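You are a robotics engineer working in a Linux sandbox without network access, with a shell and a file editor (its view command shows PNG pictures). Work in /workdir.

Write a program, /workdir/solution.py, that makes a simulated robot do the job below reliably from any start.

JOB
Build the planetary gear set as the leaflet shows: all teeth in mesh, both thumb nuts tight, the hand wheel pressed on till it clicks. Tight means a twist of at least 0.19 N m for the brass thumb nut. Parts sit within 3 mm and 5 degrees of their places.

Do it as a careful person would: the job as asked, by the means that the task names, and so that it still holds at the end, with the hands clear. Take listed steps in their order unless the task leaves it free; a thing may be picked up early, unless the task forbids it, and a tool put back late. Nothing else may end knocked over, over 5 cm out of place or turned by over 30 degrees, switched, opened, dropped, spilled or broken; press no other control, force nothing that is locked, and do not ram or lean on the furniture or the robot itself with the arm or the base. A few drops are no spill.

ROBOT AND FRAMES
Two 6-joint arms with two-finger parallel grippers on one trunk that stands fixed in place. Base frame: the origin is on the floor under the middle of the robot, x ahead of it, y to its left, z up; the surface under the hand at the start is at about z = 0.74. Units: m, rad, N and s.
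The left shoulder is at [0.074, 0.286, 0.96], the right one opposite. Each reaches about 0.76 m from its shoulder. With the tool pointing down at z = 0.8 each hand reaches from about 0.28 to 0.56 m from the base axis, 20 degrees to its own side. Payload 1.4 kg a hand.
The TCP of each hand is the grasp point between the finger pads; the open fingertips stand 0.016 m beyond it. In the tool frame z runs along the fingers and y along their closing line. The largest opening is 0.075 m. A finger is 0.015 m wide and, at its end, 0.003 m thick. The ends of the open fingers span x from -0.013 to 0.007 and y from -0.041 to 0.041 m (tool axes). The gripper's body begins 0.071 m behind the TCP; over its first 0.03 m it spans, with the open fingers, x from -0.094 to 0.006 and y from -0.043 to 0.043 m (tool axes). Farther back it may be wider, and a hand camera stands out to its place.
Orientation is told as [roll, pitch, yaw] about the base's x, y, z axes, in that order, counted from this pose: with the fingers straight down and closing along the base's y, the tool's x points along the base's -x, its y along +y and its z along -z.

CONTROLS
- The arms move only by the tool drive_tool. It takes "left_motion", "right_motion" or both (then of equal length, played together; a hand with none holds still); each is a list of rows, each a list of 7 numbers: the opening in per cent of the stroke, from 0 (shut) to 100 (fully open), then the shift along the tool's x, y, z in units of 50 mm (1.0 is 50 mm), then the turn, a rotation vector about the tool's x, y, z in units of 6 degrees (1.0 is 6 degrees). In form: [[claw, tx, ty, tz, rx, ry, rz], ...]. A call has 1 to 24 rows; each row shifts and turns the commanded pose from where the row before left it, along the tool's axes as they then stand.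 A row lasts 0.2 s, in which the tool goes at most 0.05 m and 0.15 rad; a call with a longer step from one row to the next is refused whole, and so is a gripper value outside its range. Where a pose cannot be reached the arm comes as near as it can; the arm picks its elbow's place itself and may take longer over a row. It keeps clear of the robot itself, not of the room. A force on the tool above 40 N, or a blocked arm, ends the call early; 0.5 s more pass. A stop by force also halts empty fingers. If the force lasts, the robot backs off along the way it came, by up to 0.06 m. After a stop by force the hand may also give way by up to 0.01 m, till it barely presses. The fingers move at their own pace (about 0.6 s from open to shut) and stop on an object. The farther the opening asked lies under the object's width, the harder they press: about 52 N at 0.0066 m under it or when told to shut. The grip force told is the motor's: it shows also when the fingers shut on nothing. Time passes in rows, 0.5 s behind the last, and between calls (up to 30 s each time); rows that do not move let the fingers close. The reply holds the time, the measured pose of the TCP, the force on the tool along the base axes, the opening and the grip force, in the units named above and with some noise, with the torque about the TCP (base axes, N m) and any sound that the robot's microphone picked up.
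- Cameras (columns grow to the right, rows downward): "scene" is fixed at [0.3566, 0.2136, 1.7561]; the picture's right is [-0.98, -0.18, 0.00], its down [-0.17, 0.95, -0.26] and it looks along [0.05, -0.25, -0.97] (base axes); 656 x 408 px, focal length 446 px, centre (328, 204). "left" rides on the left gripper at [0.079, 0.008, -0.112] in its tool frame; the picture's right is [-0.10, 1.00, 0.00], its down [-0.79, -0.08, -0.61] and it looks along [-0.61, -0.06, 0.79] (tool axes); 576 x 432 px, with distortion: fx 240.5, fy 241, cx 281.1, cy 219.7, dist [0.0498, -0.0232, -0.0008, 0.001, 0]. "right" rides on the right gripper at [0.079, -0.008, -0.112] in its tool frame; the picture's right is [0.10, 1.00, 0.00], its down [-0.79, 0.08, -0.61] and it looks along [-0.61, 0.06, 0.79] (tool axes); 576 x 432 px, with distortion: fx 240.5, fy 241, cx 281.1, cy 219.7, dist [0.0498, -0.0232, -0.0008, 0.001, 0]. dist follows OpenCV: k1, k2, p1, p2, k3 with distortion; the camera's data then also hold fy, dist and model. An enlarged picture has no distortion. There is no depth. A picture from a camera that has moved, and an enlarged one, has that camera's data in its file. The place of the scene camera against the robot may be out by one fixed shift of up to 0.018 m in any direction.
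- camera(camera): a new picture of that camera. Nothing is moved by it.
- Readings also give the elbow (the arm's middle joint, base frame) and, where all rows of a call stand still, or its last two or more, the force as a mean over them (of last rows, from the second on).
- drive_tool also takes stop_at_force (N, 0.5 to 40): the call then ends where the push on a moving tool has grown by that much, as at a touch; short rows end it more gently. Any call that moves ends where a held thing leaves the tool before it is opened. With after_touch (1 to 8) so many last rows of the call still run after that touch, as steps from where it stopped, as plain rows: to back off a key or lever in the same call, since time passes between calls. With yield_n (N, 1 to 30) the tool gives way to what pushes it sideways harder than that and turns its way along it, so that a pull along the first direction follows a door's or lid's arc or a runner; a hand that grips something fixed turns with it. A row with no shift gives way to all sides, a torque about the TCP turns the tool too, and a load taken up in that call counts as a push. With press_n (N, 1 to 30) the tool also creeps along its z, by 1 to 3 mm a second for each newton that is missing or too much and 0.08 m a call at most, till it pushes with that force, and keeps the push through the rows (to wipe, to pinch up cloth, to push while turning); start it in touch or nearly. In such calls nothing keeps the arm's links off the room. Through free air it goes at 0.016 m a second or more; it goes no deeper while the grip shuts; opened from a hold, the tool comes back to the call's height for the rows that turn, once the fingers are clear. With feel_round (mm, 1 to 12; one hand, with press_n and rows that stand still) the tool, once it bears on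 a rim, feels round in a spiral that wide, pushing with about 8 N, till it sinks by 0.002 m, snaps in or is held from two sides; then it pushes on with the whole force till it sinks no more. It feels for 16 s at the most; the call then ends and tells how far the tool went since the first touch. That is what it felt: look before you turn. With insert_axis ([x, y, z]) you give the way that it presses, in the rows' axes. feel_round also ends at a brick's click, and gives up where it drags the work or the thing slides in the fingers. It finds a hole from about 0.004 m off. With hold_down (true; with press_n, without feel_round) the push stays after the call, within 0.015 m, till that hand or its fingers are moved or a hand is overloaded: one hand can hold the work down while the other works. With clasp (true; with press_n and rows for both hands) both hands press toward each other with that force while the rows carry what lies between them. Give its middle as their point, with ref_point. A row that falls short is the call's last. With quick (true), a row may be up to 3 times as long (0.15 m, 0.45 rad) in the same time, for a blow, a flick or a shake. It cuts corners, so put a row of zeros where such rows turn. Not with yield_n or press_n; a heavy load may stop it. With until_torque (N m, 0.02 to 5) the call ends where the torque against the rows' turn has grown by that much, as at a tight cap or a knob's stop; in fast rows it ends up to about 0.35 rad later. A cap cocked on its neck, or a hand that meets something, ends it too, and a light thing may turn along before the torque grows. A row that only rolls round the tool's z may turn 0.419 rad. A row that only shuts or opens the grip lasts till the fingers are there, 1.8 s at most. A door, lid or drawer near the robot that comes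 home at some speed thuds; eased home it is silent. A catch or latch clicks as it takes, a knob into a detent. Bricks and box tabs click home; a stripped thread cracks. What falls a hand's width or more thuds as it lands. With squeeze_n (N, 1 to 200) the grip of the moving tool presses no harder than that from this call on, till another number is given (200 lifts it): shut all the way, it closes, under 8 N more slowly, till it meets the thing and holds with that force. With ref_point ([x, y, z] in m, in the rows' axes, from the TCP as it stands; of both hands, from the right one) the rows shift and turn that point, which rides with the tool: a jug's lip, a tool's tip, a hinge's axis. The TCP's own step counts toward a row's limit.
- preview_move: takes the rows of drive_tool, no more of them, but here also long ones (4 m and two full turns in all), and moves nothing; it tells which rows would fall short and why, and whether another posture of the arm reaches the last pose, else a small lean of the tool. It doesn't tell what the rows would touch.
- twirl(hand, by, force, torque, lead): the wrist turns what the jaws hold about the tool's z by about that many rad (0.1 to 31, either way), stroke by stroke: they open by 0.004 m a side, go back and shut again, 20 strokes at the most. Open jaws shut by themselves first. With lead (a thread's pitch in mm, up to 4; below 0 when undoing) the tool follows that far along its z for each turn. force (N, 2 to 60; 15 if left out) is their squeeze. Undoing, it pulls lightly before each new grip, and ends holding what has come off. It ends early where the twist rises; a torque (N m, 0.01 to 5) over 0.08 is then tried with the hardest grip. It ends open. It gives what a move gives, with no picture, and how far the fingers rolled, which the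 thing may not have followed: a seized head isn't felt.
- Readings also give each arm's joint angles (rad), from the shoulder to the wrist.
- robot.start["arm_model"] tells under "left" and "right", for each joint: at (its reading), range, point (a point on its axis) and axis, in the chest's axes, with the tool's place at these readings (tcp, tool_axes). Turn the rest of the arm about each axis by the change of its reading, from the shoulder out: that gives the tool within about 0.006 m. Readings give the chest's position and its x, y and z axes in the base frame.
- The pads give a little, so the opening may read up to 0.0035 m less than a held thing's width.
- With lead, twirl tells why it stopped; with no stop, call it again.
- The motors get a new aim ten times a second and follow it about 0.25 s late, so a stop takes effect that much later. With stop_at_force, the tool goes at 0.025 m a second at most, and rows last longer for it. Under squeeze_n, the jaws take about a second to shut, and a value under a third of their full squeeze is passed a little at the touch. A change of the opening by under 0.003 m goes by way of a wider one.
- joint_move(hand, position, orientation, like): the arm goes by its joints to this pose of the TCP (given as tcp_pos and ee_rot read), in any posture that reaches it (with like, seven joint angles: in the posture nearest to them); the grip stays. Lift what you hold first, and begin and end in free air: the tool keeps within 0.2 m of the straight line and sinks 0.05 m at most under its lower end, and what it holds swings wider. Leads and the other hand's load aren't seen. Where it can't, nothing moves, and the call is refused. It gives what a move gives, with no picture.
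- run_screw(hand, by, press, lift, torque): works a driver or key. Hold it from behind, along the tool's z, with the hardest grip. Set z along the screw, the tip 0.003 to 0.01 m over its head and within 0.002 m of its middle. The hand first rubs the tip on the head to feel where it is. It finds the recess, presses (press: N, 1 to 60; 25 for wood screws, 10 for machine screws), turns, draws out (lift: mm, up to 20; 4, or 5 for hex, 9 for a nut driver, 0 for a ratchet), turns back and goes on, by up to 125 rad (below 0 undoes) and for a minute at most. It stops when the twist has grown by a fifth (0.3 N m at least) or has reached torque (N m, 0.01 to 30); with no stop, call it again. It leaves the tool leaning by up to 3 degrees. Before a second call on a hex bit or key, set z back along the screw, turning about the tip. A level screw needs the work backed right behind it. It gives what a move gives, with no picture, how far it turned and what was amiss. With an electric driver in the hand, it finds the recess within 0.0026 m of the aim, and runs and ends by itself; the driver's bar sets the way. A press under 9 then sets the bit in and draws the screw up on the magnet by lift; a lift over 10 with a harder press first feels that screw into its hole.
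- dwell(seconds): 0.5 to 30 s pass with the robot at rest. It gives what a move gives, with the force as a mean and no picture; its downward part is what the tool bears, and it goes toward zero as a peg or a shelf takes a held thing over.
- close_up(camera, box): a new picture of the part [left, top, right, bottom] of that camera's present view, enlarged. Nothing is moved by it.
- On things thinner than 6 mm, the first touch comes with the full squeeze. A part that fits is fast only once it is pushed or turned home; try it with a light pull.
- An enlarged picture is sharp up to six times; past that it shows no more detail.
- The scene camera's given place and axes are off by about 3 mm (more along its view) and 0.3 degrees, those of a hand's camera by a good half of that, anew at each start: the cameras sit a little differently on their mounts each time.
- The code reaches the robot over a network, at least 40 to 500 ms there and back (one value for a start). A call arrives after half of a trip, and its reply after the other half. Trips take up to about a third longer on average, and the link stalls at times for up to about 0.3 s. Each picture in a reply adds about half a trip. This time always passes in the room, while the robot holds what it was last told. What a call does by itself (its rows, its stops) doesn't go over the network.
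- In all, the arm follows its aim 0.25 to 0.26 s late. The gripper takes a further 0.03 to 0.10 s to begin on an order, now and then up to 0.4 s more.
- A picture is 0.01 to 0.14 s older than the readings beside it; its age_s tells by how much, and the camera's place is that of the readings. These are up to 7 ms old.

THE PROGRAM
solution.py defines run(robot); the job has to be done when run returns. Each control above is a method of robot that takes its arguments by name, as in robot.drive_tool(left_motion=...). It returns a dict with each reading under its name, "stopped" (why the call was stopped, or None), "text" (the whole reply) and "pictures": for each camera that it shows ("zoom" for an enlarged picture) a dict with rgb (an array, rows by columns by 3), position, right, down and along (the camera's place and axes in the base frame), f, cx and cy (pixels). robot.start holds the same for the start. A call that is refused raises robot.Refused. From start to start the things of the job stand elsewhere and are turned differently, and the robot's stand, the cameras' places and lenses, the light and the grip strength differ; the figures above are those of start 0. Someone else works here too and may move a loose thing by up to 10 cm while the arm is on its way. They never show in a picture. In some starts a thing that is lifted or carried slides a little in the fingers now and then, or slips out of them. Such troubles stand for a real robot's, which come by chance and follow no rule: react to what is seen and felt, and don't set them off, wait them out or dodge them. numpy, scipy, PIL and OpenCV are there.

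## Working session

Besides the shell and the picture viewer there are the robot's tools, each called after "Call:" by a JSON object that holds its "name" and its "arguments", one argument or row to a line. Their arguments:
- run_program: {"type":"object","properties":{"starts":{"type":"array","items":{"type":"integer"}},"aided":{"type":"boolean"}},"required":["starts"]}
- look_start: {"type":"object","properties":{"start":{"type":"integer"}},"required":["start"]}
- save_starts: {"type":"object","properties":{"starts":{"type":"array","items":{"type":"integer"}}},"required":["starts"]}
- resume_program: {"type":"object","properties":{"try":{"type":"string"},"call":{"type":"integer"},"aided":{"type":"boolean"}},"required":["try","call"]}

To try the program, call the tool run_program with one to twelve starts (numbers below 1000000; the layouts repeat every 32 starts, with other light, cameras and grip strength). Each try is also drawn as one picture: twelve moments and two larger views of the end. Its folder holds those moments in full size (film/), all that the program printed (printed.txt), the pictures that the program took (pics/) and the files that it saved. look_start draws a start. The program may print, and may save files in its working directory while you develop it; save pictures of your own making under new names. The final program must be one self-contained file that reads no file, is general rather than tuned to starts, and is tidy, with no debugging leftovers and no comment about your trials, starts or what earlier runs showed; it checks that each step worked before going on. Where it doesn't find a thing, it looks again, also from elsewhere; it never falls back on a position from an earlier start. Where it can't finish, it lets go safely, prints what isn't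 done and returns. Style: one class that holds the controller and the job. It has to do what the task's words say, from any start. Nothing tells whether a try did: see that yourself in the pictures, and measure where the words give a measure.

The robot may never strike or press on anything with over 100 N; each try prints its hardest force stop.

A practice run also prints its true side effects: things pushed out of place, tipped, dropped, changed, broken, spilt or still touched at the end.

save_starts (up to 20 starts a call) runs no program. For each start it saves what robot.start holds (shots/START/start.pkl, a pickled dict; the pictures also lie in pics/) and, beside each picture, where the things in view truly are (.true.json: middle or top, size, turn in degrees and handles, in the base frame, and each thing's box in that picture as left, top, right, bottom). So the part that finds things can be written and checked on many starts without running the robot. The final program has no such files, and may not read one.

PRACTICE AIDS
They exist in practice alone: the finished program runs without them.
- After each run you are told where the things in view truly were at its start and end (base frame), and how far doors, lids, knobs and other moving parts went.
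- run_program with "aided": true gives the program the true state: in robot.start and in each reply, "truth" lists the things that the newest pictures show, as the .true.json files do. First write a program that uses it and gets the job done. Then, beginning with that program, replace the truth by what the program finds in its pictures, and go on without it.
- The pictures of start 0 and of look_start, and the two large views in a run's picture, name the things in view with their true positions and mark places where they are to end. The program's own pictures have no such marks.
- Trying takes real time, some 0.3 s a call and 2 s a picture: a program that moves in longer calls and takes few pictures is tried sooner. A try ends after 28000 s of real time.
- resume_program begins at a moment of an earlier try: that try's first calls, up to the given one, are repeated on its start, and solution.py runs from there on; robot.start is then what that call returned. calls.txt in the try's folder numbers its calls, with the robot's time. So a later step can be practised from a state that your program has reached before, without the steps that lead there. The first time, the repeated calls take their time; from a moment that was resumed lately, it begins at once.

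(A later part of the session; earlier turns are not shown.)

```bash
cd /workdir; for s in 98 100 105 107 109 110; do echo "== $s"; grep "DROP\|RESULT\|failed\|Error\|FALLEN" runs/028_start$s/log.txt | sed -E 's/A step has failed/!!/; s/ yaw [-0-9.]+//; s/ +\[([0-9]+)\] FALLEN [a-z]+ [a-z]+ ([0-9.\/]+) at \([-0-9. ]+lean ([0-9]+)\.[0-9]\) low ([0-9]+)\.[0-9]( TRUE \[[^]]*\] tilt ([0-9]+))?/ \1:\2 l\3 z\4 t\6;/; s/DROP ([a-z]+) [a-z]+ (plate)? ?\(.*/DROP \1 \2:/; s/RESULT [a-z ]+ steps/=>/' | tr '\n' ' ' | sed 's/DROP/\nDROP/g'; echo; done | cut -c1-420
```

```text
== 98

DROP sun :  90:0.81/187 l115 z740 t115;  116:0.94/351 l0 z740 t0; => 2 left 0 [0] 
DROP thumb plate:  142:0.93/239 l89 z739 t90;  170:0.89/232 l89 z739 t90;  196:0.96/226 l0 z741 t0; => 3 left 0 [0, 0] 
DROP spacer plate:  223:0.41/44 l2 z750 t90; !!: the spacer sleeve is not where it fell. => 1 left 0 [0, 90] 
DROP planet :  252:0.61/212 l45 z740 t134;  281:0.79/148 l179 z740 t180;  307:0.63/108 l89 z739 t90;  334:0.89/314 l0 z740 t0; => 4 left 0 [0, 0, 0, 0] 
DROP hand :  361:0.97/184 l179 z740 t180;  389:0.99/159 l89 z739 t90;  417:1.00/159 l0 z739 t0; => 3 left 0 [0] 
DROP spacer plate:  443:0.95/140 l90 z739 t90;  472:0.96/146 l90 z739 t90;  498:0.95/145 l0 z738 t180; => 3 left 0 [180, 90] 
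DROP thumb plate:  523:0.97/228 l0 z752 t0;  551:1.00/236 l0 z740 t0; => 2 left 0 [0, 0] 
DROP planet plate:  576:0.79/150 l179 z752 t180;  607:0.78/234 l90 z742 t90;  634:0.85/298 l0 z740 t0; => 3 left 0 [0, 0, 0, 0] 
DROP spacer :  659:0.97/148 l90 z741 t90;  686:0.98/149 l0 z739 t180; => 2 left 0 [180, 90] 
DROP sun :  713:0.92/320 l0 z739 t0; => 1 left 0 [0] 
DROP thumb :  740:0.87/237 l179 z739 t180;  766:0.92/241 l90 z739 t90;  795:0.97/229 l1 z740 t0; => 3 left 0 [0, 0] 
DROP spacer :  819:0.97/148 l0 z739 t180; => 1 left 0 [180, 90] 
== 100

DROP planet :  93:0.77/145 l179 z739 t180;  122:0.78/235 l89 z741 t90;  151:0.91/317 l0 z738 t0; => 3 left 0 [0, 0, 0, 0] 
DROP spacer :  177:0.87/132 l91 z738 t90;  204:0.89/135 l0 z739 t0; => 2 left 0 [0, 0] 
DROP sun :  227:0.75/263 l114 z740 t115;  253:0.90/338 l0 z740 t0; => 2 left 0 [0] 
DROP thumb :  277:0.98/231 l0 z740 t0; => 1 left 0 [0, 0] 
DROP spacer :  301:0.93/143 l90 z738 t90;  327:0.93/142 l0 z738 t180; => 2 left 0 [180, 0] 
DROP planet :  358:0.91/317 l0 z739 t0; => 1 left 0 [0, 0, 0, 0] 
DROP hand :  384:0.99/184 l179 z739 t180;  412:0.96/153 l90 z739 t90;  441:0.99/156 l0 z738 t0; => 3 left 0 [0] 
DROP spacer :  465:0.91/139 l2 z739 t0; => 1 left 0 [90, 0] 
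DROP thumb :  498:0.97/279 l179 z740 t180;  525:0.95/250 l90 z739 t90;  554:0.98/232 l0 z740 t0; => 3 left 0 [0, 0] 
DROP planet plate:  579:0.91/258 l17 z750 t18;  612:0.91/273 l0 z738 t0; => 2 left 0 [0, 0, 0, 0] 
DROP spacer plate:  640:0.93/143 l90 z738 t90;  668:0.96/146 l0 z738 t180; => 2 left 0 [180, 90] 
DROP sun plate:  693:0.82/186 l115 z737 t115; !!: the fingers did not close on the planet gear.  714:0.81/184 l115 z738 t115;  740:0.80/180 l115 z740 t115;  766:0.92/347 l0 z740 t0; => 4 left 0 [0] 
DROP thumb :  790:0.97/277 l179 z740 t180; !!: the left hand has lost its hold. !!: the left hand has lost its hold.  816:0.97/279 l179 z740 t180;  844:0.92/240 l90 z739 t90;  873:0.98/231 l0 z740 t0;  879:0.99/234 l0 z740 t0; => 6 left 0 [0, 0] 
== 105

DROP sun :  93:0.84/200 l115 z738 t115;  120:0.60/224 l5 z736 t0;  147:0.93/349 l0 z740 t0; => 3 left 0 [0] !!: the right hand has lost its hold.  174:0.99/236 l0 z740 t0; => 1 left 0 [0, 0] 
DROP spacer :  200:0.83/127 l94 z739 t90;  227:0.97/148 l90 z739 t90;  256:0.98/149 l0 z739 t180; => 3 left 0 [0, 180] 
DROP planet plate:  282:0.80/153 l179 z739 t180; !!: the left hand has lost its hold.  312:0.83/156 l134 z740 t134;  343:0.79/155 l179 z741 t180;  370:0.87/259 l90 z742 t90;  397:0.93/324 l0 z740 t0; => 6 left 0 [0, 0, 0, 0] 
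DROP hand plate:  424:0.99/136 l89 z750 t90;  453:0.97/153 l0 z739 t0; => 2 left 0 [0] 
DROP spacer plate:  479:0.98/149 l90 z739 t90;  507:0.97/148 l0 z738 t0; => 2 left 0 [0, 0] 
DROP thumb :  534:0.99/245 l0 z739 t0; => 1 left 0 [0, 0] 
DROP planet plate:  561:0.80/143 l134 z739 t134;  594:0.90/315 l0 z740 t0; => 2 left 0 [0, 0, 0, 0] 
DROP spacer plate:  620:0.52/42 l104 z743 t90; !!: the spacer sleeve cannot be gripped as it has fallen.  631:0.53/44 l105 z742 t90; !!: the spacer sleeve cannot be gripped as it has fallen.  642:0.51/48 l104 z743 t90; !!: the spacer sleeve cannot be gripped as it has fallen.  653:0.55/41 l105 z742 t90; !!: the spacer sleeve cannot be gripped as it has fallen.  664:0.60/45 l75 z741 t90; !!: the spacer sleeve cannot b
DROP sun plate:  743:0.83/177 l132 z742 t133;  771:0.82/172 l113 z739 t114;  799:0.93/353 l0 z740 t0; => 3 left 0 [0] 
DROP thumb plate:  826:0.99/230 l90 z751 t90; !!: the right hand has lost its hold.  854:0.93/267 l179 z741 t180;  882:0.83/217 l89 z740 t90;  912:0.99/235 l0 z740 t0; => 5 left 0 [0, 0] 
== 107

DROP spacer plate:  93:0.30/41 l1 z752 t90; !!: the spacer sleeve is not where it fell. => 1 left 0 [0, 90] 
DROP thumb :  123:1.00/236 l0 z739 t0; => 1 left 0 [0, 0] 
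DROP planet plate:  148:0.91/258 l19 z737 t19;  177:0.90/322 l0 z738 t0; => 2 left 0 [0, 0, 0, 0] 
DROP spacer plate:  206:0.97/144 l73 z738 t73;  238:0.63/96 l8 z741 t0;  265:0.92/140 l0 z739 t0; => 3 left 0 [0, 90] 
DROP sun :  291:0.92/344 l0 z739 t0; => 1 left 0 [0] 
DROP thumb :  315:0.99/284 l179 z739 t180;  344:0.93/241 l90 z738 t90;  376:0.99/232 l0 z739 t0; => 3 left 0 [0, 0] 
DROP spacer plate:  402:0.69/88 l84 z736 t90;  433:0.73/94 l89 z735 t90; !!: the spacer sleeve cannot be gripped as it has fallen.  444:0.70/90 l87 z735 t90; !!: the spacer sleeve cannot be gripped as it has fallen.  455:0.48/62 l86 z738 t90; !!: the spacer sleeve cannot be gripped as it has fallen.  466:0.75/97 l89 z735 t90; !!: the spacer sleeve cannot be gripped as it has fallen.  477:0.70/90 l92 z737 t90; !!: the
DROP planet :  539:0.92/324 l0 z738 t0; => 1 left 0 [0, 0, 0, 0] 
DROP hand :  564:0.99/187 l179 z738 t180;  593:0.99/190 l89 z738 t90; !!: the left hand has lost its hold.  617:1.00/157 l0 z739 t0; => 4 left 0 [0]  624:0.29/37 l125 z797 t90; !!: the spacer sleeve is not where it was. => 0 left 0 [90, 90] 
DROP thumb plate:  653:0.92/265 l179 z740 t180;  682:0.92/237 l89 z739 t90;  709:0.99/233 l0 z740 t0; => 3 left 0 [0, 0] 
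DROP planet :  735:0.93/324 l0 z739 t0; => 1 left 0 [0, 0, 0, 0]  742:0.25/38 l0 z766 t90; !!: the spacer sleeve is not where it was. => 0 left 0 [90, 90] 
DROP sun plate:  771:0.73/164 l127 z741 t127;  799:0.80/180 l114 z739 t115;  831:0.96/358 l0 z739 t0; => 3 left 0 [0]  840:0.04/10 l0 z739 t0; !!: the thumb nut is not where it was. => 0 left 0 [0, 0]  850:0.42/56 l82 z801 t90; !!: the spacer sleeve is not where it was. => 0 left 0 [90, 90] 
DROP planet :  884:0.69/110 l112 z736 t113;  910:0.71/118 l89 z740 t90;  937:0.91/319 l0 z739 t0; => 3 left 0 [0, 0, 0, 0] 
== 109

DROP spacer :  94:0.94/143 l90 z738 t90;  121:0.98/149 l0 z739 t0; => 2 left 0 [0, 0] 
DROP sun :  147:0.65/161 l111 z740 t115;  173:0.89/333 l0 z741 t0; => 2 left 0 [0] 
DROP thumb :  198:0.87/205 l18 z739 t161;  227:0.93/266 l179 z742 t180;  261:0.89/229 l90 z740 t90;  293:0.97/229 l0 z742 t0; => 4 left 0 [0, 0] 
DROP spacer plate:  321:0.95/145 l90 z739 t90;  349:0.95/144 l0 z738 t180; => 2 left 0 [180, 0] 
DROP planet plate:  374:0.78/149 l178 z752 t180;  403:0.80/204 l89 z741 t90;  429:0.94/331 l0 z740 t0; => 3 left 0 [0, 0, 0, 0] 
DROP hand :  456:0.92/177 l179 z739 t180;  483:1.00/161 l89 z739 t90;  509:0.99/154 l0 z740 t0; => 3 left 0 [0] 
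DROP spacer :  534:0.98/149 l0 z739 t180; => 1 left 0 [180, 0] 
DROP thumb :  557:0.98/231 l0 z741 t0; => 1 left 0 [0, 0] 
DROP planet :  580:0.92/329 l0 z741 t0; => 1 left 0 [0, 0, 0, 0] 
DROP spacer :  604:0.70/89 l82 z738 t90;  633:0.98/149 l0 z739 t180; => 2 left 0 [180, 180] 
DROP sun plate:  660:0.78/168 l133 z744 t133;  688:0.84/266 l113 z738 t115;  718:0.96/361 l0 z740 t0; => 3 left 0 [0] 
DROP thumb :  744:0.95/268 l179 z740 t180;  771:0.94/258 l90 z739 t90;  797:1.00/236 l0 z741 t0; => 3 left 0 [0, 0] 
DROP spacer :  820:0.86/130 l0 z740 t0; => 1 left 0 [180, 0] 
DROP planet plate:  845:0.66/122 l104 z743 t104;  871:0.63/109 l89 z740 t90;  898:0.89/315 l0 z740 t0; => 3 left 0 [0, 0, 0, 0] 
== 110

DROP planet plate:  92:0.83/155 l178 z753 t180;  123:0.21/45 l122 z741 t0; !!: the planet gear is not where it fell. => 2 left 0 [0, 0, 0, 0] 
DROP hand :  152:0.97/188 l179 z738 t180;  181:0.96/154 l90 z739 t90;  211:1.00/155 l0 z739 t0; => 3 left 0 [0] 
DROP spacer :  234:0.86/131 l2 z739 t180; => 1 left 0 [0, 180] 
DROP thumb :  261:0.86/242 l178 z738 t180;  290:0.92/237 l89 z739 t90; !!: the right hand has lost its hold. !!: the right hand has lost its hold.  315:0.96/229 l0 z741 t0;  321:0.96/228 l0 z740 t0; => 5 left 0 [0, 0] 
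DROP planet :  346:0.83/146 l136 z740 t134;  372:0.67/121 l89 z740 t90;  400:0.87/263 l0 z738 t0; => 3 left 0 [0, 0, 0, 0] 
DROP spacer plate:  427:0.20/29 l26 z752 t90; !!: the spacer sleeve is not where it fell. => 1 left 0 [90, 180] 
DROP sun :  454:0.84/213 l114 z738 t115;  483:0.94/353 l0 z740 t0; => 2 left 0 [0] 
DROP thumb :  511:0.97/226 l0 z739 t0; => 1 left 0 [0, 0] 
DROP spacer :  536:0.93/140 l0 z739 t0; => 1 left 0 [90, 0] 
DROP planet :  564:0.91/270 l0 z737 t0; => 1 left 0 [0, 0, 0, 0] 
DROP hand :  591:0.96/151 l0 z740 t0; => 1 left 0 [0] 
DROP spacer plate:  616:0.48/50 l6 z739 t90; !!: the spacer sleeve is not where it was.  629:0.45/68 l5 z753 t90; !!: the spacer sleeve is not where it fell. => 2 left 0 [90, 90] 
DROP thumb plate:  661:0.15/38 l105 z747 t0; !!: the thumb nut is not where it fell. => 1 left 0 [0, 88] 
DROP planet :  694:0.89/272 l0 z738 t0; => 1 left 0 [0, 0, 0, 0]  702:0.88/112 l94 z760 t90; !!: the spacer sleeve has fallen over.  713:0.39/45 l46 z763 t90; !!: the spacer sleeve is not where it fell. => 1 left 0 [90, 90] 
DROP sun :  742:0.90/339 l0 z739 t0; => 1 left 0 [0]  750:0.73/189 l99 z741 t88; !!: the thumb nut has fallen over.  761:0.59/141 l18 z737 t88; !!: the thumb nut is not where it was.  774:0.56/138 l27 z739 t88; !!: the thumb nut is not where it was.  787:0.56/134 l19 z738 t88; !!: the thumb nut is not where it was.  799:0.58/162 l168 z738 t88; !!: the thumb nut is not where it was.  811:0.56/145 l87 z737 t88;  841:0.
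```

```bash
cd /workdir; ls; ls src dev | head -120; wc -l src/*.py; cat src/mk.sh; cat src/cfg.py; cat dev/go.sh dev/exp.sh
```

```text
dev
pics
runs
shots
solution.py
src
start0
dev:
__pycache__
bench.py
cal0.py
cal0_left.pkl
cal0_right.pkl
chk.py
ctx.sh
dbg.py
drift.py
exp.sh
exp_drop.py
fall.py
geo.py
go.sh
kin.py
lib.py
log.sh
mont.py
plan.py
show.py
slides.py
src_before_r20
src_r20
src_r23
src_r24
src_r25
src_r25b
stand.py
sub.py
surv.py
vis.py
vw.py

src:
a_base.py
b_vision.py
c_job.py
cfg.py
d_dev.py
final.py
mk.sh
   423 src/a_base.py
   307 src/b_vision.py
  1034 src/c_job.py
    35 src/cfg.py
   103 src/d_dev.py
  1764 src/final.py
  3666 total
cd /workdir/src; cat a_base.py b_vision.py c_job.py > final.py; if [ "$1" = final ]; then cp final.py ../solution.py; else cat final.py d_dev.py > ../solution.py; fi; python3 -c "import ast;ast.parse(open('../solution.py').read())"
STATE=None; END=1797974496
def main(d,END=END):
    d.troubles=0
    rng=np.random.default_rng(int(abs(d.arms[0].mount[0,3])*1e7+d.state["clock"]*10+abs(d.state["right_tcp_pos"][1])*1e6))
    def mark(): d.save(); print('STATE',_DEV.n,'t',d.state['clock'],_time.strftime('%H:%M:%S'))
    while not all(a.errors.any() for a in d.arms) and d.troubles<3: mark(); d.attempt(d.step)
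    kinds=[SLEEVE,NUT,PLANET,SLEEVE,SUN,NUT,SLEEVE,PLANET,WHEEL]; kinds=kinds[(o:=int(rng.integers(9))):]+kinds[:o]
    def drop(k):
        d.survey()
        opts=[(c+key[2]/3,i,key) for i,p in enumerate(d.loose) if p.kind is k for key,(c,_) in d.sources(p).items()]
        if not opts: return
        _,i,key=min(opts); part=d.loose[i]
        plan=d.pick(part,{q:h for q,h in d.sources(part).items() if q[0]==key[0] and q[2]<=key[2]+10}); arm=plan.arm
        space=np.minimum(distances(footprints(d.things())),d.room-0.03); onplate=rng.random()<0.4
        for n in range(20000):
            T=from_cylinder(arm,[rng.uniform(-1.2,0.5)*arm.side,rng.uniform(0.35,0.56),0.8,0,-rng.uniform(35,62)*DEG,0])
            if reaches(arm,d.aloft(arm,T)) and (gap(T,d.plate.pose)<0.07 if onplate and n<10000 else lookup(space,T[:3,3])>0.06-n*2e-6): break
        d.travel(arm,d.aloft(arm,T)); print('DROP',k.name,'plate' if onplate else '',_mm(d.held(arm)[0].pose))
        d.note_fall(k,d.held(arm)[0].pose); arm.load=None; d.set_jaws(arm,STROKE)
    for k in kinds*2:
        if _time.time()>END: break
        mark(); d.attempt(lambda: drop(k))
        for i in range(9):
            if not d.fallen and not any(a.load for a in d.arms) or _time.time()>END+240: break
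            mark()
            def part():
                for a in d.arms:
                    if a.load: d.unload(a); d.fallen=d.fallen or [Record(kind=k,pose=d.loose[-1].pose,others=[])]
                d.survey()
                if d.fallen: d.retrieve(d.fallen.pop())
            try: d.attempt(part)
            except Exception: _tb.print_exc(file=_sys.stdout); d.upset=True
        L=_DEV.truth if isinstance(_DEV.truth,list) else _DEV.truth['things']
        print('RESULT',k.name,'steps',i,'left',len(d.fallen),[t['tilt'] for t in L if k.name in t['name']]); d.fallen=[]
    mark()
#!/bin/sh
# go.sh RUN:START CALL STEPS MAXTROUBLES MINUTES
if [ "$1" = 0 ]; then S=None; else S="'/workdir/runs/$(printf %03d ${1%%:*})_start${1##*:}/state_$(printf %04d $2).pkl'"; fi
cat > /workdir/src/cfg.py <<EOT
STATE=$S
def main(d):
    d.troubles=0
    for i in range($3):
        d.save(); print('STATE',_DEV.n,'t',d.state['clock'],_time.strftime('%H:%M:%S'))
        if _time.time()>$(( $(date +%s) + 60*${5:-70} )): print('OUT OF TIME'); break
        try:
            if d.attempt(d.step): print('FINISHED'); break
        except Exception:
            _tb.print_exc(file=_sys.stdout); d.troubles+=3
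        if d.troubles>=${4:-4}: break
    d.save(); print('STATE',_DEV.n,'t',d.state['clock'])
EOT
sh /workdir/src/mk.sh
#!/bin/sh
# exp.sh FILE RUN:START CALL MINUTES
if [ "$2" = 0 ]; then S=None; else S="'/workdir/runs/$(printf %03d ${2%%:*})_start${2##*:}/state_$(printf %04d $3).pkl'"; fi
(echo "STATE=$S; END=$(( $(date +%s) + 60*$4 ))"; cat /workdir/dev/$1.py) > /workdir/src/cfg.py; sh /workdir/src/mk.sh
```

```bash
cd /workdir; cat src/a_base.py
```

```text
"""Builds the planetary gear set.

The scene camera takes stock of the parts. Each arm is calibrated by looking at the plate, and the
plate is drawn to where the arms reach it well. Every part is then measured by the hand's camera
before it is gripped, measured again in the fingers over the plate, lowered gently and checked.
"""
import functools
import itertools
import math
from types import SimpleNamespace as Record

import cv2
import numpy as np
from scipy.optimize import least_squares

MM = 1e-3
DEG = math.pi / 180
UP = np.array([0.0, 0.0, 1.0])
TABLE = 0.74
TRANSIT = TABLE + 0.076  # hands and what they carry pass above this height
HOVER = 0.022  # the open fingers take aim from this high above a grip
PITCH = 1 * MM  # of the posts' thread
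LIGHT_SQUEEZE, FULL_SQUEEZE = 12, 200  # N
TIGHT = 0.3  # N m as read: the 0.19 that is asked, the wrist's friction and a margin


# ---------------------------------------------------------------- poses

def rot(x=0.0, y=0.0, z=0.0):
    """The matrix of a rotation vector."""
    return cv2.Rodrigues(np.array([x, y, z], float))[0]


def rotvec(R):
    v = np.array([R[2, 1] - R[1, 2], R[0, 2] - R[2, 0], R[1, 0] - R[0, 1]]) / 2
    sine = np.linalg.norm(v)
    return v if sine < 1e-9 else v * math.atan2(sine, (np.trace(R[:3, :3]) - 1) / 2) / sine


def pose(p=(0, 0, 0), R=None):
    T = np.eye(4)
    T[:3, 3] = p
    if R is not None:
        T[:3, :3] = R
    return T


def twist(x):
    return pose(x[:3], rot(*x[3:]))


def spin(angle, p=(0, 0, 0)):
    return pose(p, rot(z=angle))


def inv(T):
    return pose(-T[:3, :3].T @ T[:3, 3], T[:3, :3].T)


def apply(T, P):
    return np.asarray(P, float) @ T[:3, :3].T + T[:3, 3]


def raised(T, dz):
    return pose(dz * UP) @ T


def heading(T):
    return math.atan2(T[1, 0], T[0, 0])


def lean(T):
    return math.acos(np.clip(T[2, 2], -1, 1))


def level(T, z=None):
    """The pose set upright, at its own height or at the given one."""
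    return spin(heading(T), [*T[:2, 3], T[2, 3] if z is None else z])


def wrap(angle, period=2 * math.pi):
    return (angle + period / 2) % period - period / 2


def gap(A, B):
    """The horizontal distance of two poses."""
    return float(np.linalg.norm(A[:2, 3] - B[:2, 3]))


def turn_between(A, B):
    return float(np.linalg.norm(rotvec(A[:3, :3].T @ B[:3, :3])))


def camera_pose(picture):
    u, _, vt = np.linalg.svd(np.array([picture[k] for k in ("right", "down", "along")]).T)
    return pose(picture["position"], u @ vt)


# ---------------------------------------------------------------- arms

SHOULDER, UPPER_ARM, FOREARM, WRIST_LINK = 0.02, 0.264, 0.2523, 0.074
WRIST = np.array([-0.044, 0, -0.1663])  # in the tool frame
DOWN = np.diag([-1.0, 1, -1])
JOINT_LOW = np.array([-2.0, -1.0, 0.33, -1.15, -1.3, -1.92])
JOINT_HIGH = np.array([2.0, 1.95, 2.65, 1.7, 1.3, 1.92])
JOINT_STOPS = np.array([[-2.5, -1.5, 0.12, -1.28, -1.5, -2.04], [2.5, 2.04, 2.8, 1.76, 1.5, 2.04]])
STIFFNESS = np.array([80, 80, 80, 10, 10, 10])  # of the joints, N m/rad
# Expected sizes of an arm's errors: its base, joint zeros, sag by reach and the camera's mount.
ARM_ERRORS = np.r_[[12 * MM] * 2, 3 * MM, [0.1 * DEG] * 2, DEG, [2 * DEG] * 6, [0.02] * 3,
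                   [1.5 * MM] * 3, [0.2 * DEG] * 3]


def tool_pose(p, yaw=0.0, pitch=0.0, roll=0.0):
    return pose(p, rot(z=yaw) @ rot(y=pitch) @ rot(x=roll) @ DOWN)


def forward(base, q):
    """The tool's pose for the joint angles: swing, shoulder, elbow, wrist, side tilt and roll."""
    swing, shoulder, elbow, wrist, side, roll = q
    pitch = shoulder + elbow + wrist - math.pi
    r = SHOULDER + UPPER_ARM * math.sin(shoulder) + FOREARM * math.sin(shoulder + elbow)
    z = UPPER_ARM * math.cos(shoulder) + FOREARM * math.cos(shoulder + elbow)
    centre = rot(z=swing) @ [r - WRIST_LINK * math.sin(pitch), 0, z - WRIST_LINK * math.cos(pitch)]
    R = rot(z=swing) @ rot(y=pitch) @ rot(x=side) @ rot(z=roll) @ DOWN
    return pose(base + centre - R @ WRIST, R)


def inverse(base, T):
    """The joint angles for a pose of the tool; out of reach, those of the stretched arm."""
    x, y, z = apply(T, WRIST) - base
    swing = math.atan2(y, x)
    M = rot(z=-swing) @ T[:3, :3] @ DOWN
    pitch = math.atan2(M[0, 2], M[2, 2])
    r, z = math.hypot(x, y) - SHOULDER + WRIST_LINK * math.sin(pitch), z + WRIST_LINK * math.cos(pitch)
    cosine = (r * r + z * z - UPPER_ARM ** 2 - FOREARM ** 2) / (2 * UPPER_ARM * FOREARM)
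    elbow = math.acos(max(-1, min(1, cosine)))
    shoulder = math.atan2(r, z) - math.atan2(FOREARM * math.sin(elbow), UPPER_ARM + FOREARM * math.cos(elbow))
    return np.array([swing, shoulder, elbow, pitch + math.pi - shoulder - elbow,
                     -math.asin(max(-1, min(1, M[1, 2]))), math.atan2(M[1, 0], M[1, 1])])


def joint_errors(errors, q):
    """How far the joints truly stand from their readings."""
    hand = 0.13 * math.sin(q[1] + q[2] + q[3])
    fore = hand + FOREARM * math.sin(q[1] + q[2])
    return errors[6:12] + np.r_[0, errors[12:15] * [fore + UPPER_ARM * math.sin(q[1]), fore, hand], 0, 0]


def true_pose(base, errors, q):
    return twist(errors[:6]) @ forward(base, q + joint_errors(errors, q))


def joints_for(arm, T):
    """The readings at which the arm's tool truly stands at T."""
    q = true = inverse(arm.base, inv(twist(arm.errors[:6])) @ T)
    for _ in range(2):
        q = true - joint_errors(arm.errors, q)
    return q


def command_for(arm, T, push):
    """The command under which the tool stands at T and bears down with a force, and not sideways."""
    q = joints_for(arm, T)
    if push:
        levers = np.array([forward(arm.base, q - e)[2, 3] - forward(arm.base, q)[2, 3] for e in np.eye(6) * 1e-4]) / 1e-4
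        q = q + push * levers / STIFFNESS
    return forward(arm.base, np.clip(q, *JOINT_STOPS))


def reaches(arm, T):
    q = joints_for(arm, T)
    return bool((q > JOINT_LOW).all() and (q < JOINT_HIGH).all())


def radius(arm, T):
    return float(np.linalg.norm(T[:2, 3] - arm.base[:2]))


def to_cylinder(arm, T):
    """A tool pose as bearing, radius and height round the shoulder, with yaw, pitch and roll."""
    bearing = math.atan2(*(T[:2, 3] - arm.base[:2])[::-1])
    M = rot(z=-bearing) @ T[:3, :3] @ DOWN
    return np.array([bearing, radius(arm, T), T[2, 3], heading(M), -math.asin(M[2, 0]), math.atan2(M[2, 1], M[2, 2])])


def from_cylinder(arm, c):
    return tool_pose([*(arm.base[:2] + polar(c[1], c[0])[0]), c[2]], c[0] + c[3], c[4], c[5])


# Sections of a finger in the tool frame: z, from x, to x, thickness (mm).
FINGER = np.array([(16, -5, 7, 3), (-12, -29, 7, 8), (-35, -54, 7, 17), (-52, -90, 7, 25), (-100, -94, 7, 25)])
FINGER_TIP = np.array([7 * MM, 0, 16 * MM])
STROKE = 0.075


@functools.lru_cache
def finger_points(width):
    """Points on both fingers at this opening, in the tool frame."""
    points = []
    for z in np.r_[16:-36:-3, -40:-101:-12]:
        x0, x1, thick = (np.interp(-z, -FINGER[:, 0], FINGER[:, k]) for k in (1, 2, 3))
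        points += itertools.product(np.linspace(x0, x1, int((x1 - x0) / 5) + 2),
                                    np.linspace(0, thick, int(thick / 5) + 2) + width / MM / 2, [z])
    points = np.array(points) * MM
    return np.vstack([points, points * [1, -1, 1]])


def body_points(mount):
    """Points on the hand's camera, its stalk, the gripper's body and the wrist, in the tool frame."""
    cube = np.array(list(itertools.product(np.linspace(-1, 1, 5), repeat=3)))
    return np.vstack([apply(mount, cube * 0.016 - [0, 0, 0.01]), np.linspace(mount[:3, 3], WRIST, 24),
                      cube * [0.05, 0.043, 0.015] - [0.044, 0, 0.086], WRIST + cube * 0.05])


# ---------------------------------------------------------------- shapes (given in mm)

def polar(r, a):
    return np.c_[r * np.cos(a), r * np.sin(a)]


def toothed(n, flank):
    """The outline of n teeth, each flank given as (radius, half width) from root to tip."""
    steps = np.arange(0, len(flank) - 0.9, 0.5)
    r, w = (np.interp(steps, range(len(flank)), column) for column in zip(*flank))
    a = np.arcsin(w / r)
    r, a = np.r_[r, r[::-1], r[0]], np.r_[-a, a[::-1], math.pi / n]
    return polar(np.tile(r, n), (a + 2 * math.pi / n * np.arange(n)[:, None]).ravel())


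def fluted(n, outer, depth):
    a = np.arange(8 * n) * math.pi / 4 / n
    return polar(outer - depth * (1 - np.cos(n * a)) / 2, a)


def rounded(discs, n=240):
    """The convex outline round discs (x, y, radius), in n even steps."""
    a = np.arange(360) * DEG
    reach = [x * np.cos(a) + y * np.sin(a) + r for x, y, r in discs]
    x, y, r = np.array(discs, float)[np.argmax(reach, 0)].T
    P = np.c_[x, y] + polar(r, a)
    P = np.vstack([P, P[:1]])
    s = np.r_[0, np.cumsum(np.linalg.norm(np.diff(P, axis=0), axis=1))]
    return np.array([np.interp(np.arange(n) * s[-1] / n, s, column) for column in P.T]).T


def prism(outline, z0, z1, edges, at=(0, 0), hole=None, weight=1.0):
    """An upright solid; outline and hole are radii or polygons round its axis.

    edges names what pictures show of it: top rim, bottom rim, sides, the hole's rim and lower rim.
    """
    def loop(o):
        if np.isscalar(o):
            o = polar(o, np.linspace(0, 2 * math.pi, int(np.clip(6 * o, 24, 160)), endpoint=False))
        radii = np.interp(np.linspace(-math.pi, math.pi, 1441), np.arctan2(o[:, 1], o[:, 0]),
                          np.linalg.norm(o, axis=1), period=2 * math.pi)
        return o * MM, radii * MM

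    s = Record(z0=z0 * MM, z1=z1 * MM, at=np.array(at) * MM, edges=edges, weight=weight,
               round=np.isscalar(outline), hole=None)
    s.outline, s.outer = loop(outline)
    s.radius = s.outer.max()
    if hole is not None:
        s.hole, s.inner = loop(hole)
    return s


def loops(s, z):
    """The outline of a solid, and that of its hole, at a height."""
    return [np.c_[o + s.at, np.full(len(o), z)] for o in (s.outline, s.hole) if o is not None]


def corners(solids, T):
    return apply(T, np.vstack([loops(s, z)[0][::4] for s in solids for z in (s.z0, s.z1)]))


def inside(s, P, grow=0.0):
    """Which points lie in the solid, grown by a margin."""
    x, y = P[..., 0] - s.at[0], P[..., 1] - s.at[1]
    r, k = np.hypot(x, y), np.rint((np.arctan2(y, x) / math.pi + 1) * 720).astype(int)
    hit = (r < s.outer[k] + grow) & (P[..., 2] > s.z0 - grow) & (P[..., 2] < s.z1 + grow)
    return hit if s.hole is None else hit & (r > s.inner[k] - grow)


def blocked(solids, P, eye, grow=-0.12 * MM):
    """Which of the lines from the points P to the eye pass through the solids."""
    D = eye - P
    dz = np.where(np.abs(D[:, 2]) < 1e-7, 1e-7, D[:, 2])
    a = (D[:, :2] ** 2).sum(1) + 1e-12
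    result = np.zeros(len(P), bool)
    for s in solids:
        Q = P[:, :2] - s.at
        b = (Q * D[:, :2]).sum(1)
        half = np.sqrt(np.maximum(b * b - a * ((Q * Q).sum(1) - (s.radius + grow) ** 2), 0))
        low, high = (s.z0 - grow - P[:, 2]) / dz, (s.z1 + grow - P[:, 2]) / dz
        t0 = np.maximum(np.maximum(np.minimum(low, high), (-b - half) / a), 0)
        t1 = np.minimum(np.minimum(np.maximum(low, high), (-b + half) / a), 1)
        i = np.flatnonzero((t1 > t0) & ~result)
        t = t0[i, None] + (t1 - t0)[i, None] * np.linspace(0.002, 0.998, 16)
        result[i] = inside(s, P[i, None] + t[..., None] * D[i, None], grow).any(1)
    return result


def contour(solids, eye):
    """Points, tangents and weights along the edges that the solids may show to the eye."""
    out = []
    for s in solids:
        for key, loop, z in (("t", s.outline, s.z1), ("b", s.outline, s.z0),
                             ("h", s.hole, s.z1), ("l", s.hole, s.z0)):
            if key in s.edges:
                t = np.roll(loop, -1, 0) - np.roll(loop, 1, 0)
                t /= np.linalg.norm(t, axis=1)[:, None]
                out.append(np.c_[loop + s.at, np.full(len(t), z), t, np.tile([0, s.weight], (len(t), 1))])
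        if "s" in s.edges:
            d = eye[:2] - s.at
            side = math.acos(min(1, s.radius / np.linalg.norm(d)))
            z = np.linspace(s.z0, s.z1, round((s.z1 - s.z0) / MM) + 2)[1:-1]
            for xy in s.at + polar(s.radius, math.atan2(d[1], d[0]) + np.array([side, -side])):
                out.append(np.c_[np.tile(xy, (len(z), 1)), z, np.tile([0, 0, 1, s.weight], (len(z), 1))])
    out = np.vstack(out)
    return out[:, :3], out[:, 3:6], out[:, 6]


# ---------------------------------------------------------------- the kit

def kind(name, solids, colour, period, handles, seats=(), entry=0, outline=None, proud=0, rests=(0,), steady=20, belt=None):
    """A kind of part; lengths in mm, angles in degrees.

    period: the turn after which it looks the same (0 for a round part)
    handles: (x, y, heading, height of the finger tips, width) for each way to grip it
    seats: (x, y, z) of its places on the plate; entry: how far above them it meets other parts
    outline: the solid whose outline is sought from above
    proud: how far above its place it rests till it is screwed or pressed home
    rests: the leans at which it can lie; steady: the lean from which it falls safely upright
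    belt: the height of its widest part, by which it can be gripped however it lies
    """
    return Record(name=name, solids=solids, colour=colour, period=period * DEG, entry=entry * MM, proud=proud * MM,
                  handles=[(spin(a * DEG, [x * MM, y * MM, z * MM]), w * MM) for x, y, a, z, w in handles],
                  seats=[pose(np.array(s) * MM) for s in seats], outline=outline or solids[0],
                  height=max(s.z1 for s in solids), radius=solids[0].radius,
                  rests=rests, steady=steady, belt=belt and belt * MM)


PINS = [(x, y) for x in (-25.46, 25.46) for y in (-25.46, 25.46)]
POSTS = [(-86, 0), (86, 0)]
TEETH = [prism(toothed(12, [(14.4, 2.4), (17, 2.27), (18.7, 1.72), (20.4, 0.7)]), 1.5, 10, "b"),
         prism(toothed(12, [(14.4, 1.2), (17, 1.06), (18.7, 0.85), (20.3, 0.4)]), 0, 12.5, "t")]
SLAB = rounded([(x, y, 14) for x in (-89.8, 89.8) for y in (-61.7, 61.7)])

PLATE = kind("plate", [prism(SLAB, 0, 11.1, "t", weight=2), prism(SLAB, 0, 1, "b", weight=0.4),
                       prism(3.9, 12, 21.9, "tbs")]
             + [prism(3.9, 12, 32.9, "tbs", at) for at in PINS]
             + [prism(2.9, 12, 60, "bs", at, weight=0.5) for at in POSTS],
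             "solid", 180, [(x, y, a, z, 7.8) for a in range(0, 360, 20)
                           for x, y, z in [(0, 0, 14)] + [(*at, 20) for at in PINS]])
SUN = kind("sun gear", TEETH + [prism(7.45, 12, 38.7, "tbs"), prism(4.4, 38.7, 47.6, "tbs")], "yellow", 30,
           [(0, 0, a, 22, 15) for a in (0, 15)], [(0, 0, 12)], 10, prism(17.5, 0, 12.5, ""),
           rests=(0, 113), steady=42, belt=6)
PLANET = kind("planet gear", TEETH + [prism(8.95, 12, 24, "tbsh", hole=4.17)], "green", 30,
              [(0, 0, a, 15, 18) for a in (0, 15)], [(*at, 12) for at in PINS], 21, prism(17.5, 0, 12.5, ""),
              rests=(0, 90, 132, 180), steady=53, belt=6)
RING = kind("ring gear", [prism(65, 0, 21.5, "tbsh", hole=57.3),
                          prism(60, 0.3, 10, "l", hole=toothed(36, [(51.7, 4.0), (54, 3.0), (57.2, 1.4)]), weight=0.5),
                          prism(60, 0, 11.9, "h", hole=toothed(36, [(51.6, 4.06), (54, 3.5), (57.2, 3.1)]), weight=0.5)],
            "warm", 10, [(0, y, 0, 14.5, 7.7) for y in (-61.2, 61.2)], [(0, 0, 12)], 13,
            prism(65, 0, 22, "", hole=54))
SLEEVE = kind("spacer sleeve", [prism(7.85, 0, 27.7, "tbsh", hole=4.12)], "dark", 0,
              [(0, 0, 0, 15, 16)], [(*at, 12) for at in POSTS], 49, prism(7.85, 8, 20, ""),
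              rests=(0, 90), belt=14)
BRIDGE = kind("bridge", [prism(rounded([(86, 0, 10.6), (-86, 0, 10.6), (0, 0, 16.6)]), 0, 8.1, "tbh", hole=7.9)],
              "blue", 180, [(x, 0, 0, 1.5, 33.6 - abs(x) / 8) for x in (0, -25, 25)], [(0, 0, 40)], 21)
HOOK = kind("bridge", BRIDGE.solids, "blue", 180, [(0, 0, a, 3, 0) for a in range(0, 360, 15)])  # by its hole
NUT = kind("thumb nut", [prism(fluted(18, 12.8, 0.75), 4.9, 14, "tbh", hole=3.75),
                         prism(6.9, 0, 4.85, "bsl", hole=3.75)], "brass", 20,
           [(0, 0, 0, 4, 26)], [(*at, 48) for at in POSTS], 13, prism(12.5, 6, 14, ""), 6,
           rests=(0, 90, 180), steady=22, belt=9.5)
WHEEL = kind("hand wheel", [prism(fluted(14, 21.1, 1.8), 0, 16, "tb"), prism(5.3, 0, 1, "b", weight=2)], "red", 360 / 14,
             [(0, 0, 0, 4, 42)], [(0, 0, 50.3)], 9, prism(20, 0, 16, ""), 5,
             rests=(0, 90, 180), steady=50, belt=8)
NUT_OPENING = 0.036
STEP = math.tau / 46  # of a stroke round a nut
LEAFLET_ORDER = [SUN, PLANET, RING, SLEEVE, BRIDGE, NUT, WHEEL]
TILTS = (-30, -20, 0, 10, 20, 30, 40, 45, 50, 55)  # degrees by which the fingers may lean
TURNING_TILTS = (-35, -28, -20, -10, 0, 10, 20, 30, 40, 45, 50)


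def plate_with(parts):
    """The plate and the parts on it as one kind. What may turn or shift in its place only hides the rest."""
    solids = list(PLATE.solids)
    for part in parts:
        turn = rot(z=heading(part.pose))[:2, :2].T / MM
        x, y, z = part.pose[:3, 3] / MM
        for s in part.kind.solids:
            firm = part.kind is BRIDGE or (s.round and part.kind is not RING)
            solids.append(prism(s.outline @ turn, z + s.z0 / MM, z + s.z1 / MM, s.edges if firm else "", (x, y),
                                None if s.hole is None else s.hole @ turn))
    return Record(**{**vars(PLATE), "solids": solids})


def resting(k, T, floor=TABLE):
    """The pose raised or lowered till the part's lowest point is at this height."""
    return raised(T, floor - corners(k.solids, T)[:, 2].min())


def outlook(k, grip, tilt):
    """How much is left to do when a part that is held so is let go with the fingers at this tilt."""
    angle = lean(tool_pose([0, 0, 0], pitch=-tilt * DEG) @ grip) / DEG
    angle = min(angle, 180 - angle) if k is SLEEVE else angle
    return angle / 8 if angle < k.steady else min(15 + rest / 4 + ((angle - rest) / 5) ** 2 for rest in k.rests)


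def turns(k):
    """The turns that leave a part of this kind as it looks."""
    step = k.period or 15 * DEG
    return [spin(a) for a in np.arange(0, 2 * math.pi - step / 2, step)]


def grasp(handle, tilt):
    """The tool's pose for a handle, leaning about the fingers' closing line."""
    T = tool_pose([0, 0, 0], pitch=-tilt)
    tip = np.array([np.interp(tilt / DEG, [-30, 0, 45, 55], [-8, -7, 0, -3]), 0, 12 * math.sin(max(0, -tilt))]) * MM
    return handle @ pose(tip - apply(T, FINGER_TIP)) @ T
```

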